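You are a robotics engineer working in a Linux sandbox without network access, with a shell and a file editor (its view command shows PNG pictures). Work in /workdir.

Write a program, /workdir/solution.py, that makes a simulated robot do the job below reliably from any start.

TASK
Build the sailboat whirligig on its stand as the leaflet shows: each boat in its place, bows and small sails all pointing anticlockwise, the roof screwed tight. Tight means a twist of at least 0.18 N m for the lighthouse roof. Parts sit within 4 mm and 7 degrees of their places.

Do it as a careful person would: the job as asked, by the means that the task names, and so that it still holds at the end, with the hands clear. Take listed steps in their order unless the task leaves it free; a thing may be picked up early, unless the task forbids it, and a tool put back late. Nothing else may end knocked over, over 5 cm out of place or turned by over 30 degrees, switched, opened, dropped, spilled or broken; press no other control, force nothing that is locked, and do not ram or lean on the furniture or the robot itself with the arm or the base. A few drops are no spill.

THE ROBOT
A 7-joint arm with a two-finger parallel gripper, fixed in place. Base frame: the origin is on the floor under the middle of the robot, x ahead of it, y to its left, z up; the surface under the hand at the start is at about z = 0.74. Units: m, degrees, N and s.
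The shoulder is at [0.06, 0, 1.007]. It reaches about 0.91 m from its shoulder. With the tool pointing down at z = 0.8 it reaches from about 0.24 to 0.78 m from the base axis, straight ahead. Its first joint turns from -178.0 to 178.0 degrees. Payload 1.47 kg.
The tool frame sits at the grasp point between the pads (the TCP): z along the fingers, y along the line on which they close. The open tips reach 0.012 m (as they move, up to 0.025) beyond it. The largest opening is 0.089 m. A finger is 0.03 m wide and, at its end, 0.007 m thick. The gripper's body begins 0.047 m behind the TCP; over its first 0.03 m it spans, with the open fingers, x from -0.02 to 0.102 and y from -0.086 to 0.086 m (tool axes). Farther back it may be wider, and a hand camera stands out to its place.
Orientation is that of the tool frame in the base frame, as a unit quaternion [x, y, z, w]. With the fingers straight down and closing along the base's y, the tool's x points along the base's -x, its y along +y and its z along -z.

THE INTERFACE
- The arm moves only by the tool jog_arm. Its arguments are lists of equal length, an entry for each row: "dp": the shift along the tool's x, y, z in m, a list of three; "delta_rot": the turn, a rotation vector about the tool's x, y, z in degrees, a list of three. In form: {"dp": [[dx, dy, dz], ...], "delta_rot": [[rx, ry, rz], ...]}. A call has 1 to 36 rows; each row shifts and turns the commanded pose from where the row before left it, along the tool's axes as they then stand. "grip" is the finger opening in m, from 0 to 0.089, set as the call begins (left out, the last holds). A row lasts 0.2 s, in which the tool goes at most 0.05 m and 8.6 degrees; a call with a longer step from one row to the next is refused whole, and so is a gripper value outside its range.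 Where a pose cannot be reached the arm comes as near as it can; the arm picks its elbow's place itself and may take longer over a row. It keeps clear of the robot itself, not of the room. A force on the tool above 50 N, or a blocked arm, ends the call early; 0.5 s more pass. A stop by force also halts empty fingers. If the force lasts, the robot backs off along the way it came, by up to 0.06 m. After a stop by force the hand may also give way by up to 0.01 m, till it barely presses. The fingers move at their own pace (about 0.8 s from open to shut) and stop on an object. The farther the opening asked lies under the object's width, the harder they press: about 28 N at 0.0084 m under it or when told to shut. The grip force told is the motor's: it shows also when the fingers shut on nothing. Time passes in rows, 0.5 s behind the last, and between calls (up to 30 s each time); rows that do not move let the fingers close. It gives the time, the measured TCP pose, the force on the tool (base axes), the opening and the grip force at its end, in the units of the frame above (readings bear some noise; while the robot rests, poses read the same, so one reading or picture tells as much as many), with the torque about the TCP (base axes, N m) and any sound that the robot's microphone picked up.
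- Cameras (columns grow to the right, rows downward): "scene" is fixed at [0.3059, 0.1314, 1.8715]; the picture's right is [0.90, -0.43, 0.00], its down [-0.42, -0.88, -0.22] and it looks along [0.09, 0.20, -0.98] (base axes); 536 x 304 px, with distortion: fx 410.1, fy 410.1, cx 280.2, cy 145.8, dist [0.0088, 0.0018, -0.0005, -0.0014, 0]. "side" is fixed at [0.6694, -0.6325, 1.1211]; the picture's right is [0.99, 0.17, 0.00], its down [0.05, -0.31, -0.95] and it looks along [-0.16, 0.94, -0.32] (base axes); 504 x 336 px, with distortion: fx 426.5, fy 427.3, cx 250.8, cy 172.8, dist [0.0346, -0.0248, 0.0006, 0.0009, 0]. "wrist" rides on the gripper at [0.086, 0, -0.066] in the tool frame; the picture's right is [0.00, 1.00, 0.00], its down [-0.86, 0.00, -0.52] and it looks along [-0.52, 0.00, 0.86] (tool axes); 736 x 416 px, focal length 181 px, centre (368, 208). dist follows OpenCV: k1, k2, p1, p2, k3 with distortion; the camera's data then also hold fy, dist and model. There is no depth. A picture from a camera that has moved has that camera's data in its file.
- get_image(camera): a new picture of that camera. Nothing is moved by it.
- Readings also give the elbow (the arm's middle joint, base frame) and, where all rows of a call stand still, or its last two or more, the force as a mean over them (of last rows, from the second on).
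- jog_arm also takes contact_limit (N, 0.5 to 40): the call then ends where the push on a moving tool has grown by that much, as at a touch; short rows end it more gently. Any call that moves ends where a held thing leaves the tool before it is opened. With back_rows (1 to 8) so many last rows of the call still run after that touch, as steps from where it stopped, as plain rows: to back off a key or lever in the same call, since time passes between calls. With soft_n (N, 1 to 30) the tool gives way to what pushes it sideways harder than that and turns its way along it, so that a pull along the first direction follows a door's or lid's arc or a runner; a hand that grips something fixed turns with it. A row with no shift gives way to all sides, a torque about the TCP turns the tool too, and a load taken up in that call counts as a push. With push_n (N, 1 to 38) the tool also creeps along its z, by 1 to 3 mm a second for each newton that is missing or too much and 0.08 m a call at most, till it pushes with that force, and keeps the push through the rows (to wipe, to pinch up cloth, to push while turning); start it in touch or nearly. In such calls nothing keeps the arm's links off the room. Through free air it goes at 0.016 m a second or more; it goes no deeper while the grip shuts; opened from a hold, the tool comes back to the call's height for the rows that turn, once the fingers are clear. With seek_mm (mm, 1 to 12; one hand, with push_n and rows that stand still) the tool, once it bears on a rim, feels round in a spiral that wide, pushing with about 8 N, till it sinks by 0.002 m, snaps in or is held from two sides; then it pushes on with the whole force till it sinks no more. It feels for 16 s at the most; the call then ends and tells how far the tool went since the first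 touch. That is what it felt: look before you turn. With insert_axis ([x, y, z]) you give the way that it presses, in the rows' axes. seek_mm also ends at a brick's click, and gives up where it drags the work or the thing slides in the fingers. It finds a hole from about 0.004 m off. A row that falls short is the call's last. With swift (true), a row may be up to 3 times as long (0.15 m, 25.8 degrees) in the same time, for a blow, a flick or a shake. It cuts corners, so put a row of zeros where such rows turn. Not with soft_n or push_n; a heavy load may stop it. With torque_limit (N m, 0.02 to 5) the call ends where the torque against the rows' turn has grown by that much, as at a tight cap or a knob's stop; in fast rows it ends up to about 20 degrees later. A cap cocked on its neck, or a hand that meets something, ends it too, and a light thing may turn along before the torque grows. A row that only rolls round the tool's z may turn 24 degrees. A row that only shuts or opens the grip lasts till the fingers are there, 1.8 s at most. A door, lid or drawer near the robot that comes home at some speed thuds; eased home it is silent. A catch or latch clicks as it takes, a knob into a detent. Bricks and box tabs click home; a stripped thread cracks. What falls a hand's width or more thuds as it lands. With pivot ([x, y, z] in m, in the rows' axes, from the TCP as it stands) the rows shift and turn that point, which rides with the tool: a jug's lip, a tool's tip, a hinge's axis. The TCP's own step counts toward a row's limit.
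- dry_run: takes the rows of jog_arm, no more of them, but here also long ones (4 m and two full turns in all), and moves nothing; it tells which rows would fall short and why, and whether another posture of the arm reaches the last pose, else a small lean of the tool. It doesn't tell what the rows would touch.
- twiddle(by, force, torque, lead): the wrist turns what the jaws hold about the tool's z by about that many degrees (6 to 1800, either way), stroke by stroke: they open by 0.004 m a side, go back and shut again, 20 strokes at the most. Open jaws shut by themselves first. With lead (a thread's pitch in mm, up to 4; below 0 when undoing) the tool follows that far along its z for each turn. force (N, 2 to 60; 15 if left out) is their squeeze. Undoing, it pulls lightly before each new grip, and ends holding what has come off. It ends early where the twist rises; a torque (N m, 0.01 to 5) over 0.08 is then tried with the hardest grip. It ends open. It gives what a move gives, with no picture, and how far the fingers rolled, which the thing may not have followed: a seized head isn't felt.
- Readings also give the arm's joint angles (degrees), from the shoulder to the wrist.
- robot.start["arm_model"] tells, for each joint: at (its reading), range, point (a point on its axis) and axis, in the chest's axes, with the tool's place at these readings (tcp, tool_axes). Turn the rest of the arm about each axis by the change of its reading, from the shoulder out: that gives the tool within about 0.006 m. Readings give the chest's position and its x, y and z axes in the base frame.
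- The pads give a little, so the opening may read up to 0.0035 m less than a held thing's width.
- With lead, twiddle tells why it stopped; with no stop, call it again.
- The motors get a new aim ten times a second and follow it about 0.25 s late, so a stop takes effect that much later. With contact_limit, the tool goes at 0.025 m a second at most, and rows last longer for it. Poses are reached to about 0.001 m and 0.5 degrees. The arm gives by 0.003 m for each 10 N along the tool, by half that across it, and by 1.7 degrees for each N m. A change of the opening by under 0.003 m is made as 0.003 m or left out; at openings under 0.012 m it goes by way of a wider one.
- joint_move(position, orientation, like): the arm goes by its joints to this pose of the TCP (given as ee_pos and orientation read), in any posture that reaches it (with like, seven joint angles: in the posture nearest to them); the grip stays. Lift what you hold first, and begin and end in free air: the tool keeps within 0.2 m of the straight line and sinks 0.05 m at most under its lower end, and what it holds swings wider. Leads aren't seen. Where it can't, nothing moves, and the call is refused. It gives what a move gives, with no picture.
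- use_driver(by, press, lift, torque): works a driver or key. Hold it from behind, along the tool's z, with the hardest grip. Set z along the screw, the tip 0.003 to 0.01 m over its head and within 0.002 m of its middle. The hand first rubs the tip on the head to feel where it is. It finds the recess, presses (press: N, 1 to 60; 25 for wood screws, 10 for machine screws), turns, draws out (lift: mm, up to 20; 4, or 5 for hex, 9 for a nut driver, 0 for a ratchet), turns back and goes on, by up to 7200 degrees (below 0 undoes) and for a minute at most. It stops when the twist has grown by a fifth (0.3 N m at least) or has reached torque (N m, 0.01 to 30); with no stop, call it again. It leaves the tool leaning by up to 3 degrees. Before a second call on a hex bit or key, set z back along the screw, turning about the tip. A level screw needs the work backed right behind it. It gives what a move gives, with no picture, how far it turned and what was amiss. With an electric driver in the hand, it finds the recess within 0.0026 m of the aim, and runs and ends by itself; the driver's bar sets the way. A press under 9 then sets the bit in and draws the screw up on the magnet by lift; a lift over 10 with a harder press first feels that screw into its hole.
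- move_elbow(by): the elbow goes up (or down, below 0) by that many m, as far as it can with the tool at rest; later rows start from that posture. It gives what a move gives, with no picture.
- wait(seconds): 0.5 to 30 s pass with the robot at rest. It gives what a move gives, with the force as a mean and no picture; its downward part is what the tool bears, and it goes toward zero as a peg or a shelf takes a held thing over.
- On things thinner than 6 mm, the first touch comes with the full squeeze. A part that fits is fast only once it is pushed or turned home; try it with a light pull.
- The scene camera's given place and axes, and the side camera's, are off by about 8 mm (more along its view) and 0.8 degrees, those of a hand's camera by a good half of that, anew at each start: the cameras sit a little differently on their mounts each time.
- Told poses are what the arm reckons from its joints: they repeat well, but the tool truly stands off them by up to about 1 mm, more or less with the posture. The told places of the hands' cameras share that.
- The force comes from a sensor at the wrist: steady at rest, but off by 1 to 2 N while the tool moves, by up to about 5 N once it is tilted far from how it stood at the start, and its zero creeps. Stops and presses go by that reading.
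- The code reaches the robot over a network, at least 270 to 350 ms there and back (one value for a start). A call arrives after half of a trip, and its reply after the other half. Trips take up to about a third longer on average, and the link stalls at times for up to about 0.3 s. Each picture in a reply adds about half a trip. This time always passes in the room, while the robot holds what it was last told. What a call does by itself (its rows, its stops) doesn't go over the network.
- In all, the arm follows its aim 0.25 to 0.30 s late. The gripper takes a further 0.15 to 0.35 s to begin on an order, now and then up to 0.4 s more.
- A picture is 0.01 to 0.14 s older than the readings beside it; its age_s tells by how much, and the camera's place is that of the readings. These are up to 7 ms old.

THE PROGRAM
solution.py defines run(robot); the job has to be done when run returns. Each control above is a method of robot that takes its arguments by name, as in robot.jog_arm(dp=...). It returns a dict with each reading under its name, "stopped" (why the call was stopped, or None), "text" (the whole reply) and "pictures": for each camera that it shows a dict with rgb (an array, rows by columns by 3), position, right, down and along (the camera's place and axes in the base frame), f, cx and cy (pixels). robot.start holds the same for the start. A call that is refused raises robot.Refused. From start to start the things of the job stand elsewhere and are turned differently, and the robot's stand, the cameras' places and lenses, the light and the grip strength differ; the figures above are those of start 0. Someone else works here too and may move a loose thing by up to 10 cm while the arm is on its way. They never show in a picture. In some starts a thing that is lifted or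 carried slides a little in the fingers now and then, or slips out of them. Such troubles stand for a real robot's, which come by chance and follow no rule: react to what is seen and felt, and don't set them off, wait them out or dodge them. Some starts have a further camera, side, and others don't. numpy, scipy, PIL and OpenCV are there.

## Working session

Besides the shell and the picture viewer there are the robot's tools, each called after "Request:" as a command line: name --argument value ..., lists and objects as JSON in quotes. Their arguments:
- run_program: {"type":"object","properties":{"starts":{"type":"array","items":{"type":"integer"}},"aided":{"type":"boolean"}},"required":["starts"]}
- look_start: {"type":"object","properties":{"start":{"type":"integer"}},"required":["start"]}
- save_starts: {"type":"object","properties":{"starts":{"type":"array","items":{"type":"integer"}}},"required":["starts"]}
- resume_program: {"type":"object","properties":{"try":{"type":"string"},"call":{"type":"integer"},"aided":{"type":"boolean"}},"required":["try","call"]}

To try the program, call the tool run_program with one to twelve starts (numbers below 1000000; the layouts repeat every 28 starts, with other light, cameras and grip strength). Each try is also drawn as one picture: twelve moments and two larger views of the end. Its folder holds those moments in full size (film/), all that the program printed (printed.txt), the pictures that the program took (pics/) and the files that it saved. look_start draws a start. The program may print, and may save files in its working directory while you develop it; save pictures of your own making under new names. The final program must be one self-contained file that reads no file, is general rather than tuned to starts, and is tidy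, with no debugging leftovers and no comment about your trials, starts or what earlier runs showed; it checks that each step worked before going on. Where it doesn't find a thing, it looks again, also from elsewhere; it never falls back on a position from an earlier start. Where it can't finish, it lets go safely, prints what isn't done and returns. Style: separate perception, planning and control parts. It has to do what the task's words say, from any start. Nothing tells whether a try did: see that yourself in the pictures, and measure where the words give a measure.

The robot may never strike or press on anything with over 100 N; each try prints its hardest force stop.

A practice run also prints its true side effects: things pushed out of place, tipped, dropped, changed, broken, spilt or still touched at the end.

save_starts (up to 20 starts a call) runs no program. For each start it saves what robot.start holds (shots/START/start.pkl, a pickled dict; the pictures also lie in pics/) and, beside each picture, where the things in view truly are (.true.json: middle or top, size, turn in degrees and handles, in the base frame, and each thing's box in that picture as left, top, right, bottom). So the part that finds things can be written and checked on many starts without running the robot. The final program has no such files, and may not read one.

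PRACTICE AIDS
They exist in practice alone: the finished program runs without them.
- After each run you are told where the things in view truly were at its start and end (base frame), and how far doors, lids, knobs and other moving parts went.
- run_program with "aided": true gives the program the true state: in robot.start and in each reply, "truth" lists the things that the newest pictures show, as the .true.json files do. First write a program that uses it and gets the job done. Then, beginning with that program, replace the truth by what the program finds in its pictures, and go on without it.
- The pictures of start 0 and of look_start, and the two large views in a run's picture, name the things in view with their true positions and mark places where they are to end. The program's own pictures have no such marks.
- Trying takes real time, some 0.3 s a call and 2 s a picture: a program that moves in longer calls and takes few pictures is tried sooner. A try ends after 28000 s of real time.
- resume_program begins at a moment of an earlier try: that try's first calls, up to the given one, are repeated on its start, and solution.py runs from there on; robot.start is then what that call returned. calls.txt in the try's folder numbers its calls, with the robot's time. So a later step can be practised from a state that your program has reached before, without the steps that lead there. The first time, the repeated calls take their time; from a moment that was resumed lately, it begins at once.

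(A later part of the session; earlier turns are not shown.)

View /workdir/v/a.png

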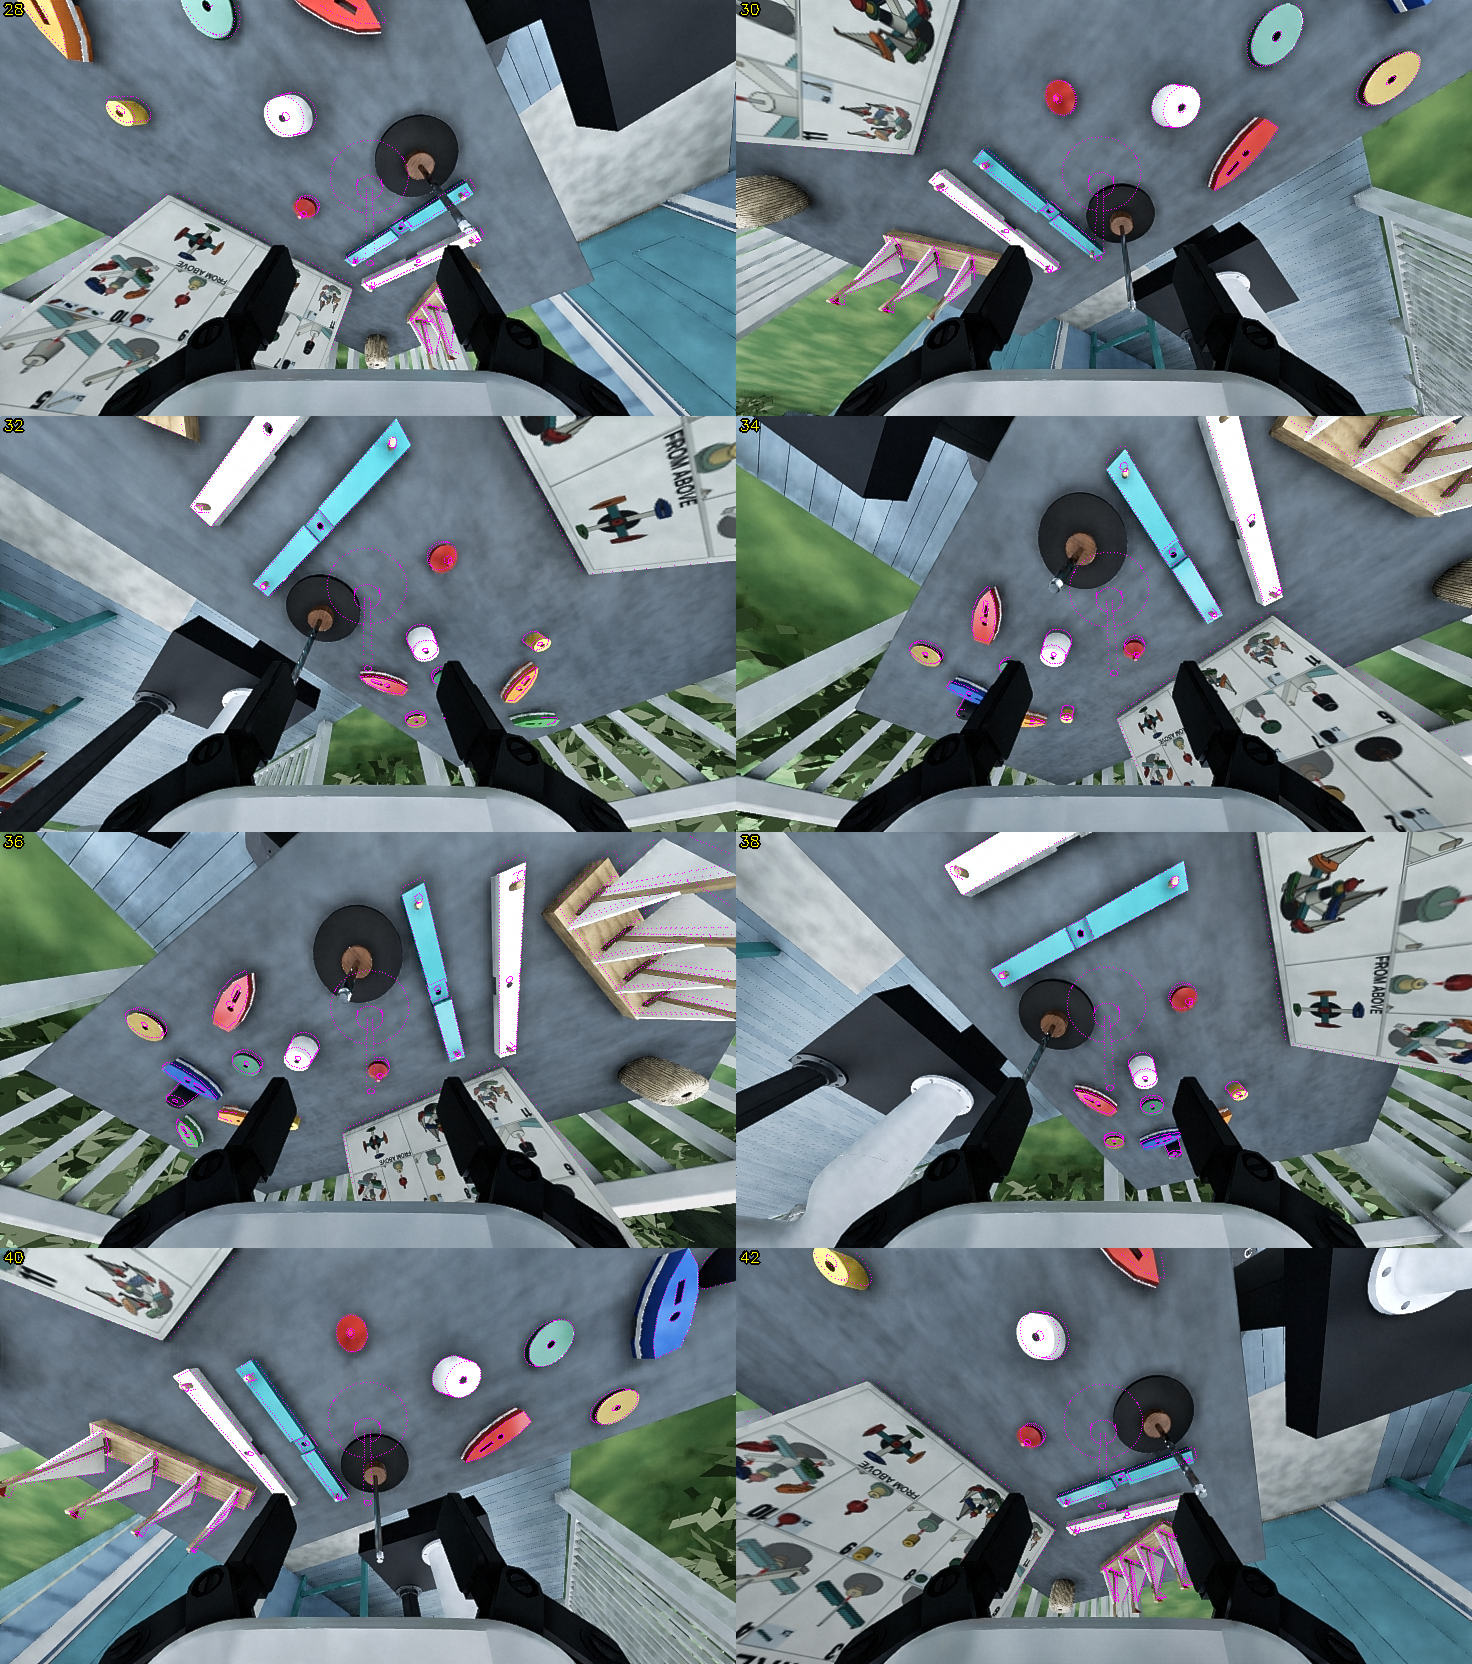

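```bash
cd /workdir; wc -l src/*.py; cat src/00_head.py; cat src/30_find.py
```

```text
   124 src/00_head.py
   253 src/10_models.py
   104 src/15_kinds.py
   238 src/20_fit.py
   517 src/30_find.py
    67 src/40_kin.py
   371 src/45_plan.py
   149 src/50_arm.py
   432 src/60_job.py
  2255 total
"""Builds the sailboat whirligig.

The file has five parts: geometry, models of the kit and of the hand, perception,
planning, control, and at the end the job itself. Lengths are in metres, angles in
degrees, and poses are 4 x 4 matrices in the robot's base frame unless noted.
"""
from collections import Counter
from contextlib import suppress
from dataclasses import dataclass
from functools import cached_property, lru_cache
from itertools import islice, product
from operator import itemgetter

import cv2
import numpy as np
from scipy.optimize import linear_sum_assignment
from scipy.spatial import ConvexHull
from scipy.spatial.distance import cdist
from scipy.spatial.transform import Rotation

MM = 0.001
TABLE_Z = 0.74
SHOULDER = np.array([0.06, 0.0, 1.007])
UP = np.array([0.0, 0.0, 1.0])


class Trouble(Exception):
    """A step did not work; the message says what was seen or felt."""


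# ======================================================================================
# Geometry
# ======================================================================================

def make_pose(rotation, position):
    pose = np.eye(4)
    pose[:3, :3], pose[:3, 3] = rotation, position
    return pose


def shift(x=0.0, y=0.0, z=0.0):
    return make_pose(np.eye(3), (x, y, z))


def turn(axis, degrees):
    i, j = {"x": (1, 2), "y": (2, 0), "z": (0, 1)}[axis]
    cos, sin = np.cos(np.radians(degrees)), np.sin(np.radians(degrees))
    pose = np.eye(4)
    pose[i, i], pose[i, j], pose[j, i], pose[j, j] = cos, -sin, sin, cos
    return pose


def twist(vector):
    """The pose for a rotation vector (radians) followed by a shift."""
    return make_pose(Rotation.from_rotvec(vector[:3]).as_matrix(), vector[3:])


def inverse(pose):
    return np.linalg.inv(pose)


def about(point, motion):
    """A motion carried out about a point instead of the origin."""
    return shift(*point) @ motion @ shift(*-np.asarray(point))


def apply(pose, points):
    return np.asarray(points) @ pose[:3, :3].T + pose[:3, 3]


def unit(vectors):
    return vectors / np.maximum(np.linalg.norm(vectors, axis=-1, keepdims=True), 1e-12)


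def wrap(degrees):
    return (degrees + 180.0) % 360.0 - 180.0


def heading(pose):
    return np.degrees(np.arctan2(pose[1, 0], pose[0, 0]))


def tilt_of(pose):
    return np.degrees(np.arccos(np.clip(pose[2, 2], -1.0, 1.0)))


def rotation_between(first, second):
    """The rotation vector (degrees, axes of first) that leads from first to second."""
    return Rotation.from_matrix(first[:3, :3].T @ second[:3, :3]).as_rotvec(degrees=True)


def has_moved(before, after, distance=6 * MM, angle=5):
    return (np.linalg.norm(before[:3, 3] - after[:3, 3]) > distance
            or np.linalg.norm(rotation_between(before, after)) > angle)


def gap(first, second):
    """Distance between the origins of two poses, seen from above."""
    return np.linalg.norm(first[:2, 3] - second[:2, 3])


def bearing(point):
    return np.degrees(np.arctan2(point[1] - SHOULDER[1], point[0] - SHOULDER[0]))


def radius(point):
    return np.hypot(point[0] - SHOULDER[0], point[1] - SHOULDER[1])


def inland(outline, point):
    """How far a point lies within an outline, seen from above."""
    return cv2.pointPolygonTest(outline, (float(point[0]), float(point[1])), True)


def polar(direction, distance, z):
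    """A pose at a bearing and distance from the shoulder, its x axis pointing outward."""
    return shift(*SHOULDER[:2], z) @ turn("z", direction) @ shift(distance)


def upright(x, y, z, yaw=0.0):
    return shift(x, y, z) @ turn("z", yaw)


FINGERS_DOWN = turn("x", 180)


def colour_match(body, views, others=()):
    """How much more of its colour the views show within a body's outline than round it."""
    sums, others = np.zeros(4), [other for other in others if other is not body]
    for view in views:
        free, likeness = view.free_of(others), view.likeness(body.kind.colour)
        inside, near, wide = (view.silhouette(body.shape, body.pose_in(view), grow) & free for grow in (0, 2, 5))
        sums += likeness[inside].sum(), inside.sum(), likeness[wide & ~near].sum(), (wide & ~near).sum()
    return sums[0] / max(sums[1], 30) - 0.6 * sums[2] / max(sums[3], 30)


def evidence(body, views, others=()):
    """How well edges and colour bear a body out: about 0.7 where it is, 0.3 where it isn't."""
    return (support(body, views, others) + colour_match(body, views, others)) / 2


def nearest_views(views, body, count=3):
    """The views that show most of a body's edges from closest by."""
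    def merit(view):
        return len(view.edges_of(body)[0]) / np.linalg.norm(view.pose[:3, 3] - body.middle) ** 2
    return sorted(views, key=merit, reverse=True)[:count]


class Map:
    """A square of the table seen from above, pieced together from several views."""

    def __init__(self, views, others, centre, half_side, cell=3 * MM):
        steps = np.arange(-half_side, half_side, cell)
        self.places = np.stack(np.meshgrid(centre[0] + steps, centre[1] + steps), -1)
        self.cell, self.views = cell, []
        for view in views:
            weight = view.free_of(others) * view.steepness ** 5 / (view.pose[2, 3] - TABLE_Z) ** 2
            self.views.append((view, np.float32(weight[..., None])))

    def blend(self, height, layers_of):
        """Lays image layers onto the plane at a height; the last layer tells what was seen at all."""
        plane = shift(*self.places[0, 0], TABLE_Z + height) @ np.diag([self.cell, self.cell, 1, 1])
        total = 0.0
        for view, weight in self.views:
            lens = np.array([[view.focal, 0, view.centre[0]], [0, view.focal, view.centre[1]], [0, 0, 1]])
            homography = lens @ (inverse(view.pose) @ plane)[:3, [0, 1, 3]]
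            total = total + cv2.warpPerspective(np.dstack([layers_of(view) * weight, weight]), homography,
                                                self.places.shape[:2], flags=cv2.WARP_INVERSE_MAP + cv2.INTER_LINEAR)
        return total / (total[..., -1:] + 1e-3)

    def colours(self, height, *names):
        return self.blend(height, lambda view: np.dstack([view.likeness(name) for name in names]))

    def within(self, points):
        """Which cells lie within the convex outline of some points."""
        cells = ((points[:, :2] - self.places[0, 0]) / self.cell).round().astype(np.int32)
        return cv2.fillConvexPoly(np.zeros(self.places.shape[:2], np.uint8), cv2.convexHull(cells), 1)

    def stamp(self, solids, pose, half_side):
        """Which cells of a square round the origin the solids cover, seen from above."""
        half = int(half_side / self.cell)
        covered = np.zeros((2 * half + 1,) * 2, np.uint8)
        for corners in solids:
            cells = half + apply(pose, corners)[:, :2] / self.cell
            cv2.fillConvexPoly(covered, cv2.convexHull((8 * cells).round().astype(np.int32)), 1, shift=3)
        return covered

    def matches(self, colour, height, template, yaws, count):
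        """The best poses for a template, which gives for a yaw the cells within and round a thing."""
        own, table, _ = cv2.split(self.colours(height, colour, "table"))
        best, best_yaw = np.full(own.shape, -1.0), np.zeros(own.shape)
        for yaw in yaws:
            score = sum(cv2.filter2D(layer, -1, np.float32(cells / cells.sum()), borderType=cv2.BORDER_CONSTANT)
                        for layer, cells in zip((own, 0.7 * (table - own)), template(yaw)))
            best_yaw[score > best], best = yaw, np.maximum(score, best)
        for _ in range(count):
            index = np.unravel_index(best.argmax(), best.shape)
            if best[index] > 0.75:
                yield best[index], upright(*self.places[index], TABLE_Z, best_yaw[index])
            best[np.linalg.norm(self.places - self.places[index], axis=2) < 0.02] = -1

    def likely_poses(self, kind):
        """Where a thing may stand upright."""
        centred = shift(*-kind.shape.middle[:2])
        base = max(kind.shape.corners, key=lambda corners: np.ptp(corners[:, :2], axis=0).prod())

        def template(yaw):
            inside = self.stamp(kind.shape.corners, turn("z", yaw) @ centred, kind.shape.extent + 0.02)
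            away = cv2.distanceTransform(1 - inside, cv2.DIST_L2, 3) * self.cell
            return inside, (away > 3.5 * MM) & (away < 13 * MM)

        yaws = np.arange(0, max(kind.symmetry, 1), np.clip(0.6 / kind.shape.extent, 4, 15))
        height = base[:, 2].max() * (0.3 if kind.colour == "black" else 0.7)   # black tops shine
        for score, place in self.matches(kind.colour, height, template, yaws, 4):
            for yaw in (0, 180) if kind.symmetry == 360 else (0,):
                yield score, place @ turn("z", yaw) @ centred

    def patches(self, kind, allowed, count=5):
        """The middles of the largest patches of a kind's colour, at whatever height they show best."""
        heights = np.array([0.005, 0.025, 0.055, 0.09])
        blur = min(kind.shape.extent / 2, 0.018) / self.cell
        layers = np.array([cv2.GaussianBlur(self.colours(height, kind.colour)[..., 0] * allowed, (0, 0), blur)
                           for height in heights])
        for _ in range(count):
            level, *index = np.unravel_index(layers.argmax(), layers.shape)
            place = self.places[tuple(index)]
            if layers.max() > 0.08:
                yield np.r_[place, TABLE_Z + heights[level]]
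            layers[:, np.linalg.norm(self.places - place, axis=2) < 0.06] = 0

    def leaflet_poses(self):
        """Where the leaflet may stand: a strip of print with the table before and beside it."""
        def strip(yaw, x0, x1, y0, y1):
            return self.stamp([np.array(list(product((x0, x1), (y0, y1), [0]))) * MM], turn("z", yaw), 0.27)

        def template(yaw):
            sides = strip(yaw, -30, 30, 225, 255) + strip(yaw, -30, 30, -255, -225)
            return strip(yaw, -8, 60, -215, 215), strip(yaw, -32, -14, -215, 215) + 3 * sides

        return self.matches("print", 0.0, template, np.arange(-90, 120, 3), 5)


def table_grey(views):
    """The colour that the views show most often before the robot: that of the table."""
    layers = Map(views, [], (0.5, 0.05), 0.45, 6 * MM).blend(0, lambda view: view.image)
    colours = np.log(layers[layers[..., 3] > 0.9, :3] + 1)
    grey = np.median(colours, axis=0)
    for _ in range(10):
        weights = np.exp(-0.5 * (((colours - grey).mean(1) / 0.2) ** 2 + ((colours - grey).std(1) / 0.03) ** 2))
        grey = weights @ colours / weights.sum()
    return np.exp(grey).astype(np.float32)


def best_fit(body, starts, views, others=(), play=ON_TABLE, reaches=(4, 3, 2, 1.5)):
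    """Fits a body from several starting poses and leaves it at the best; gives its support."""
    best = -1.0, body.pose
    for start in starts:
        body.pose = start
        fit([body], views, others, play, reaches)
        best = max(best, (support(body, views, others), body.pose), key=itemgetter(0))
    body.pose = best[1]
    return best[0]


def ring_round(pose, distance):
    return [shift(*(turn("z", angle) @ shift(distance))[:3, 3]) @ pose for angle in range(0, 360, 60)]


def search(kind, views, others, centre, half_side):
    """Looks for a thing on the table round a point; gives the best match, or None."""
    area = Map(views, others, centre, half_side, np.clip(kind.shape.extent / 30, 3 * MM, 6 * MM))
    best = 0.0, None
    for score, pose in area.leaflet_poses() if kind is LEAFLET else area.likely_poses(kind):
        body = Body(kind, pose)
        close = nearest_views(views, body)
        edges = best_fit(body, [pose], close, others, reaches=(6, 4, 3, 2, 1.5))
        if edges < 0.55 and kind.symmetry == 0:
            edges = best_fit(body, [body.pose] + ring_round(pose, 9 * MM), close, others)
        merit = score + 2 * edges + colour_match(body, close, others)
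        if merit > max(best[0], 2.3):
            best = merit, body
    return best[1]


def outline_poses(kind, point, views, others, starts, may_tip):
    """Moves poses near a point until the part keeps within the patches of its colour; the best first."""
    random = np.random.default_rng(0)
    spots = [0.92 * (random.choice(kind.shape.skin, 60) - kind.shape.middle)]
    fields = [[view.colour_distance(kind.colour, others) for view in views]]
    for colour, mark in kind.marks:
        spots.append([mark - kind.shape.middle])
        fields.append([0.15 * np.minimum(view.colour_distance(colour, others), 6) for view in views])
    blocks = [other.shape.solids[0] @ inverse(other.pose) for other in others if other.kind is RACK]

    def score(rotations, middles):
        offsets = [np.einsum("nij,kj->nki", rotations.as_matrix(), points) for points in spots]
        middles = middles + np.maximum(TABLE_Z + MM - middles[:, 2] - offsets[0][..., 2].min(1), 0)[:, None] * UP
        outside = [view.sample(view.project(middles[:, None] + points), field).mean(1)
                   for points, row in zip(offsets, fields) for view, field in zip(views, row)]
        sunk = [np.maximum(-((middles[:, None] + offsets[0]) @ planes[:, :3].T + planes[:, 3]).max(2), 0).mean(1)
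                for planes in blocks]
        return sum(outside) / len(views) + 500 * sum(sunk) + 8 * middles[:, 2], middles

    rotations = Rotation.from_matrix([start[:3, :3] for start in starts])
    costs, middles = score(rotations, np.tile(point, (len(starts), 1)))
    for spread in np.geomspace(1, 0.05, 200):
        steps = random.normal(0, spread, (len(costs), 6)) * (random.random((len(costs), 6)) < 0.5)
        turned = Rotation.from_rotvec(0.3 * steps[:, :3] * (may_tip, may_tip, 1)) * rotations
        trial, moved = score(turned, middles + 0.02 * steps[:, 3:])
        better = trial < costs
        costs[better], middles[better], rotations[better] = trial[better], moved[better], turned[better]
    poses = []
    for index in np.argsort(costs):
        pose = make_pose(rotations[index].as_matrix(), middles[index]) @ shift(*-kind.shape.middle)
        if all(has_moved(nearest_twin(kind, pose, other), other, 5 * MM, 10) for other in poses):
            poses.append(pose)
            yield pose


def lying_part(kind, point, views, others, last_seen=None):
    """The part in the pose, however tumbled, that best explains what is seen near a point."""
    def refined(pose):
        body = Body(kind, pose)
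        fit([body], views, others, TUMBLED, (8, 6, 4, 3, 2, 1.5))
        body.pose = min(twins(kind, body.pose, 1), key=lambda twin: abs(twin[2, 1]))
        sunk = max(TABLE_Z - 2 * MM - kind.shape.bottom(body.pose), 0)
        return evidence(body, views, others) + 0.02 * body.pose[2, 2] - 20 * sunk, body

    sides = [turn("x", angle) for angle in (0, 180, 90, -90)] + [turn("y", angle) for angle in (90, -90)]
< truncated lines 341-387 >
... thing bears."""
        borne = [body for body in self.bodies if body.joint and body.joint.base is base.kind]
        return borne + [rider for body in borne for rider in self.riders(body)]

    def foundation(self, body):
        """The thing on the table that bears a body, or else the body itself."""
        return self.foundation(self.the(body.joint.base)) if body.joint else body

    def spare_sails(self):
        return [body for body in self.bodies if body.kind is SAIL and body.joint not in SAIL_JOINTS]

    @property
    def held(self):
        return next((body for body in self.bodies if body.held), None)

    def without(self, *bodies):
        return [body for body in self.bodies if body not in bodies]

    def seat(self, joint):
        return self.the(joint.base).pose @ joint.offset

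    def seats(self, joint):
        """All poses in which a part sits rightly at a joint; the rack takes a sail either way round."""
        seat = self.seat(joint)
        return [seat, seat @ turn("z", 180)] if joint.base is RACK else twins(joint.kind, seat)

    def missing(self):
        lacking = [kind for kind in self.SEARCH_ORDER if not self.the(kind)]
        return lacking + [SAIL] * (len(HULLS) - sum(body.kind is SAIL for body in self.bodies))

    def take_stock(self, views):
        """Looks for everything that isn't known yet."""
        for kind in self.missing():
            body = self.seated_part(kind, views) if kind is SAIL else search(kind, views, self.bodies, *self.WORKSPACE)
            if body:
                self.bodies.append(body)

    def seated_part(self, kind, views):
        """A part of a kind that is seen at a joint which isn't known to be taken, or None."""
        for joint in RACK_JOINTS + LEAFLET_JOINTS:
            base = self.the(joint.base)
            if joint.kind is kind and base and not self.at(joint) and (base.joint or not base.kind.grips):
                seats = self.seats(joint)[:2 if joint.base is RACK else 1]
                probes = [Body(kind, seat) for seat in seats]
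                close = nearest_views(views, probes[0], 4)
                for probe in probes:
                    fit([probe], close, self.bodies, ON_SEAT)
                merits = [evidence(probe, close, self.bodies) for probe in probes]
                if max(merits) > 0.42:
                    return Body(kind, seats[np.argmax(merits)], joint=joint)
        return None

    def calibrate(self, close, wide):
        """Finds how the camera sits, from close views all round the stand; tells whether they agree."""
        camera, stand, places = close[0].camera, self.the(STAND), []
        for view in close:
            best_fit(stand, [stand.pose] + ring_round(stand.pose, 9 * MM), [view], self.bodies, reaches=(6, 4, 3, 2, 1.5))
            places.append(stand.pose[:3, 3])
        stand.pose = upright(*np.mean(places, axis=0))
        camera.error[3:] += np.mean([(stand.pose[:3, 3] - place) @ view.pose[:3, :3]
                                     for view, place in zip(close, places)], axis=0)
        camera.correction = twist(camera.error)
        fit([stand], close, self.bodies, calibrate=True)
        for body in self.without(stand, *self.spare_sails()):
            self.sight(body, nearest_views(close + wide, body, 4))
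        self.bodies = self.without(*self.spare_sails())
        self.take_stock(close + wide)
        near = [body for body in self.without(*self.spare_sails())
                if gap(body.pose, stand.pose) < 0.4 and body.kind not in (LEAFLET, RACK)]
        fit(near, close, self.bodies, reaches=(3, 2, 1.5, 1.5), calibrate=True)
        return min(support(stand, [view], self.bodies) for view in close) > 0.5

    def map_table(self, views):
        """Finds the table's outline, and what lies on it that is no part of the kit.

        The floor may look like the table. So only the ground between the things found counts as safe.
        """
        footprints = np.vstack([body.skin for body in self.without(self.the(LEAFLET))])[:, :2]
        self.ground = cv2.convexHull(footprints.astype(np.float32))[:, 0]
        area = Map(views, self.bodies, *self.WORKSPACE, 5 * MM)
        grey, printed, seen = cv2.split(area.colours(0.0, "table", "print"))
        known = sum(area.within(apply(body.pose, np.vstack(body.shape.corners))) for body in self.bodies)
        bare = cv2.morphologyEx(np.uint8((grey > 0.6) & (printed < 0.5)), cv2.MORPH_OPEN, np.ones((5, 5)))
        labels = cv2.connectedComponents(bare)[1]
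        top = labels == np.bincount(labels[labels > 0]).argmax()
        self.table = cv2.convexHull(area.places[top].astype(np.float32))[:, 0]
        odd = (grey < 0.5) & (seen > 0.9) & (cv2.dilate(known, np.ones((9, 9))) == 0)
        odd = cv2.morphologyEx(np.uint8(odd), cv2.MORPH_OPEN, np.ones((5, 5)))[::2, ::2] > 0
        self.clutter = np.array([(x, y, TABLE_Z + z) for x, y in area.places[::2, ::2][odd]
                                 if inland(self.table, (x, y)) > 0.03 and radius((x, y)) > 0.35
                                 for z in (0.02, 0.05, 0.08)]).reshape(-1, 3)

    def sight(self, body, views):
        """Finds a thing again near where it was, with all that it bears; tells whether it did."""
        if body.joint:
            self.sight(self.foundation(body), views)
            return self.sight_closely(body, views) is not None
        if self.riders(body) or body.kind is STAND:
            return self.sight_together([body] + self.riders(body), views)
        others = self.without(body)
        again = Body(body.kind, body.pose)
        fit([again], views, others, reaches=(6, 4, 3, 2, 1.5))
        found = [again, not body.tumbled and search(body.kind, views, others, body.middle, 0.13 + body.shape.extent)]
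        merit, best = max(((evidence(match, views, others) + 0.03 * (match is again), match)
                           for match in found if match), key=itemgetter(0))
        if merit > 0.45:
            body.pose = nearest_twin(best.kind, best.pose, body.pose)
        return merit > 0.45

    def sight_together(self, parts, views):
        """Finds things again that move as one with the first of them."""
        shape, before, others = Shape(), parts[0].pose, self.without(*parts)
        for part in parts:
            shape.join(part.shape, inverse(before) @ part.pose)
        whole = Body(Kind("group", shape, parts[0].kind.colour), before)
        turns = any(part.kind.symmetry for part in parts)

        def starts():
            yield [before]
            yield ([whole.pose] + ring_round(before, 5 * MM) + ring_round(before, 11 * MM)
                   + [before @ turn("z", yaw) for yaw in (-4, 4, -8, 8, -12, 12) if turns])
            moved = search(parts[0].kind, views, others, parts[0].middle, 0.13 + parts[0].shape.extent)
            place = nearest_twin(moved.kind, moved.pose, before) if moved else before
            yield [whole.pose] + [place @ turn("z", yaw) for yaw in range(-42, 45, 6) if turns or yaw == 0]

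        for poses, enough in zip(starts(), (0.75, 0.6, 0.45)):
            if best_fit(whole, poses, views, others, (0, 0, 5 * turns, 8, 8, 0)) > enough:
                for part in parts:
                    part.pose = whole.pose @ inverse(before) @ part.pose
                return True
        return False

    def sight_closely(self, body, views):
        """Where exactly one part of a group is, or None. The group itself is left rigid."""
        probe = Body(body.kind, body.pose)
        starts = [body.pose @ turn("z", yaw) for yaw in (0, -2, 2)] + ring_round(body.pose, 2.5 * MM)
        play = ON_SEAT if body.kind.symmetry else (0, 0, 0) + ON_SEAT[3:]
        merit = best_fit(probe, starts[:None if body.kind.symmetry else 1], views, self.without(body), play, (3, 2, 1.5, 1.5))
        return probe.pose if merit > 0.45 else None

    def sight_seat(self, joint, views):
        """Where exactly a part is to sit, or None if what bears it isn't seen."""
        base = self.the(joint.base)
        self.sight(self.foundation(base), views)
        pose = self.sight_closely(base, views)
        return None if pose is None else pose @ joint.offset

    def sight_mounted(self, body, views):
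        """How far above its seat a mounted part is seen to be, or None if it isn't seen there."""
        probe, others = Body(body.kind, body.pose), self.without(body)
        for rises in ((0, -5, 5, 10, 15), np.arange(20, body.joint.depth / MM + 10, 5)):
            best_fit(probe, [shift(z=rise * MM) @ body.pose for rise in rises], views, others, (1, 1, 2, 0.4, 0.4, 3))
            if evidence(probe, views, others) > 0.4:
                return probe.pose[2, 3] - body.pose[2, 3]
        return None

    def seize(self, body, view, hold):
        """Notes that the jaws have shut on a part, which centres it and squares it between them."""
        pose = inverse(view.tool) @ body.pose
        pinched = apply(hold, (0, 0, 0))
        meant = turn("y", rotation_between(inverse(pose), hold)[1]) @ inverse(hold)
        body.pose = shift(*(apply(pose, pinched) - apply(meant, pinched)) * (1, 0, 1)) @ meant
        body.held, body.joint = True, None
        merit, self.held_as_seen = self.pose_in_hand([body.pose], view, IN_HAND)
        return merit > 0.4

    def pose_in_hand(self, starts, view, play):
        """The support and the pose of the held part, from the best of several starting poses."""
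        probe = Body(self.held.kind, starts[0], held=True)
        return best_fit(probe, starts, [view], self.without(self.held), play, (3, 2, 1.5, 1.5)), probe.pose

    def follow_held(self, view):
        """Notes how the held part has moved between the pads.

        One view tells little about depth. So only the change since the jaws shut is trusted, and it
        is put down to a slide toward the tips unless another motion explains the picture far better.
        """
        body, before = self.held, self.held_as_seen
        merit, pose = self.pose_in_hand([before], view, SLIDING)
        if merit < 0.8 or has_moved(before, pose, 1.5 * MM, 2):
            starts = [shift(z=z * MM) @ before for z in (0, 4, 8, 12, -5)]
            slid = self.pose_in_hand(starts, view, SLIDING)
            starts = [shift(x * MM) @ about((0, 0, 0.015), turn("y", angle)) @ start
                      for x, angle, start in product((0, -4, 4), (0, -10, 10), starts)]
            pushed = self.pose_in_hand(starts, view, IN_HAND)
            merit, pose = max((merit + 0.18, pose), (slid[0] + 0.12, slid[1]), pushed, key=itemgetter(0))
        if has_moved(before, pose, 1.5 * MM, 2):
            body.pose, self.held_as_seen = pose @ inverse(before) @ body.pose, pose

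    def sight_held(self, view):
        """Finds the held part's place between the pads closely; tells whether it is seen there."""
        body = self.held
        edge_on = body.kind is SAIL and abs(body.pose[1, 1]) > 0.7
        if not edge_on:
            self.follow_held(view)
        fit([body], [view], self.bodies, (0, 0, 0, 1 if edge_on else 3, 1, 0), reaches=(3, 2, 1.5))
        return max(support(probe, [view], self.without(body))
                   for probe in (body, Body(body.kind, self.held_as_seen, held=True))) > 0.4

    def slide_held(self, distance):
        """Notes that the held part has slid toward its foot."""
        self.held.pose, self.held_as_seen = (pose @ shift(z=-distance) for pose in (self.held.pose, self.held_as_seen))

    def forget(self, body, tool=None):
        """Notes that a part is no longer where it was; one that was held was lost at the tool."""
        self.last_seen[body.kind] = tool @ body.pose if body.held else body.pose
        self.bodies = self.without(body, *self.riders(body))

    def review(self, views):
        """Checks on all that is known, and forgets the parts that aren't where they were."""
        for body in sorted(self.without(self.the(LEAFLET)), key=lambda body: body.joint is not None):
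            close = nearest_views(views, body, 4)
            if not body.joint:
                if not self.sight(body, close) and body.kind.grips:
                    self.forget(body)
            elif body.joint not in ROD_JOINTS and body in self.bodies:
                height = self.sight_mounted(body, close)
                if height is None:
                    self.forget(body)
                elif height > self.HOME:
                    body.checked = False

    def leads(self, kind, views):
        """Points over the table near which a missing part may be, the likeliest first."""
        for body in (self.seated_part(kind, views), search(kind, views, self.bodies, *self.WORKSPACE)):
            if body and self.may_lie(body):
                yield body.middle
        area = Map(views, self.bodies, *self.WORKSPACE, 5 * MM)
        allowed = area.within(self.table) * (radius(area.places.T).T < self.REACH)
        if kind in self.last_seen:
            away = np.linalg.norm(area.places - apply(self.last_seen[kind], kind.shape.middle)[:2], axis=2)
            allowed = allowed * (ramp(away, 0.6, 0.1) + 0.6) / 1.6
        yield from area.patches(kind, np.float32(allowed))

    def may_lie(self, body):
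        """Whether a part is within reach, and the table or a known thing is there to bear it."""
        gaps = [body.skin[:, 2].min() - TABLE_Z] + [other.shape.distance(other.pose, body.skin) for other in self.bodies]
        return inland(self.table, body.middle) > -0.02 and radius(body.middle) < self.REACH and min(gaps) < 0.01

    def make_out(self, kind, point, views):
        """Finds out from close views how a part near a point sits or lies; gives the evidence and the part."""
        self.sight(self.the(STAND), views)
        found = [self.seated_part(kind, views), lying_part(kind, point, views, self.bodies, self.last_seen.get(kind))]
        return max(((evidence(body, views, self.bodies) + 0.1 * bool(body.joint), body)
                    for body in found if body and self.may_lie(body)), key=itemgetter(0), default=(0.0, None))

    def add(self, body):
        """Notes a part that has been found again; what lies there is no clutter."""
        self.bodies.append(body)
        self.clutter = self.clutter[cdist(self.clutter[:, :2], body.skin[:, :2]).min(1) > 0.025]


def twins(kind, pose, step=15):
    """The poses in which a thing looks the same."""
    return [pose @ turn("z", yaw) for yaw in range(0, 360, kind.symmetry or step)]


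def lookalikes(body):
    """The poses in which a body looks the same and has the same side up."""
    return twins(body.kind, body.pose) if abs(body.pose[2, 2]) > 0.999 else [body.pose]


def nearest_twin(kind, pose, model):
    relative = pose[:3, :3].T @ model[:3, :3]
    yaw = np.degrees(np.arctan2(relative[1, 0] - relative[0, 1], relative[0, 0] + relative[1, 1]))
    return pose @ turn("z", kind.symmetry * round(yaw / kind.symmetry) if kind.symmetry else yaw)
```

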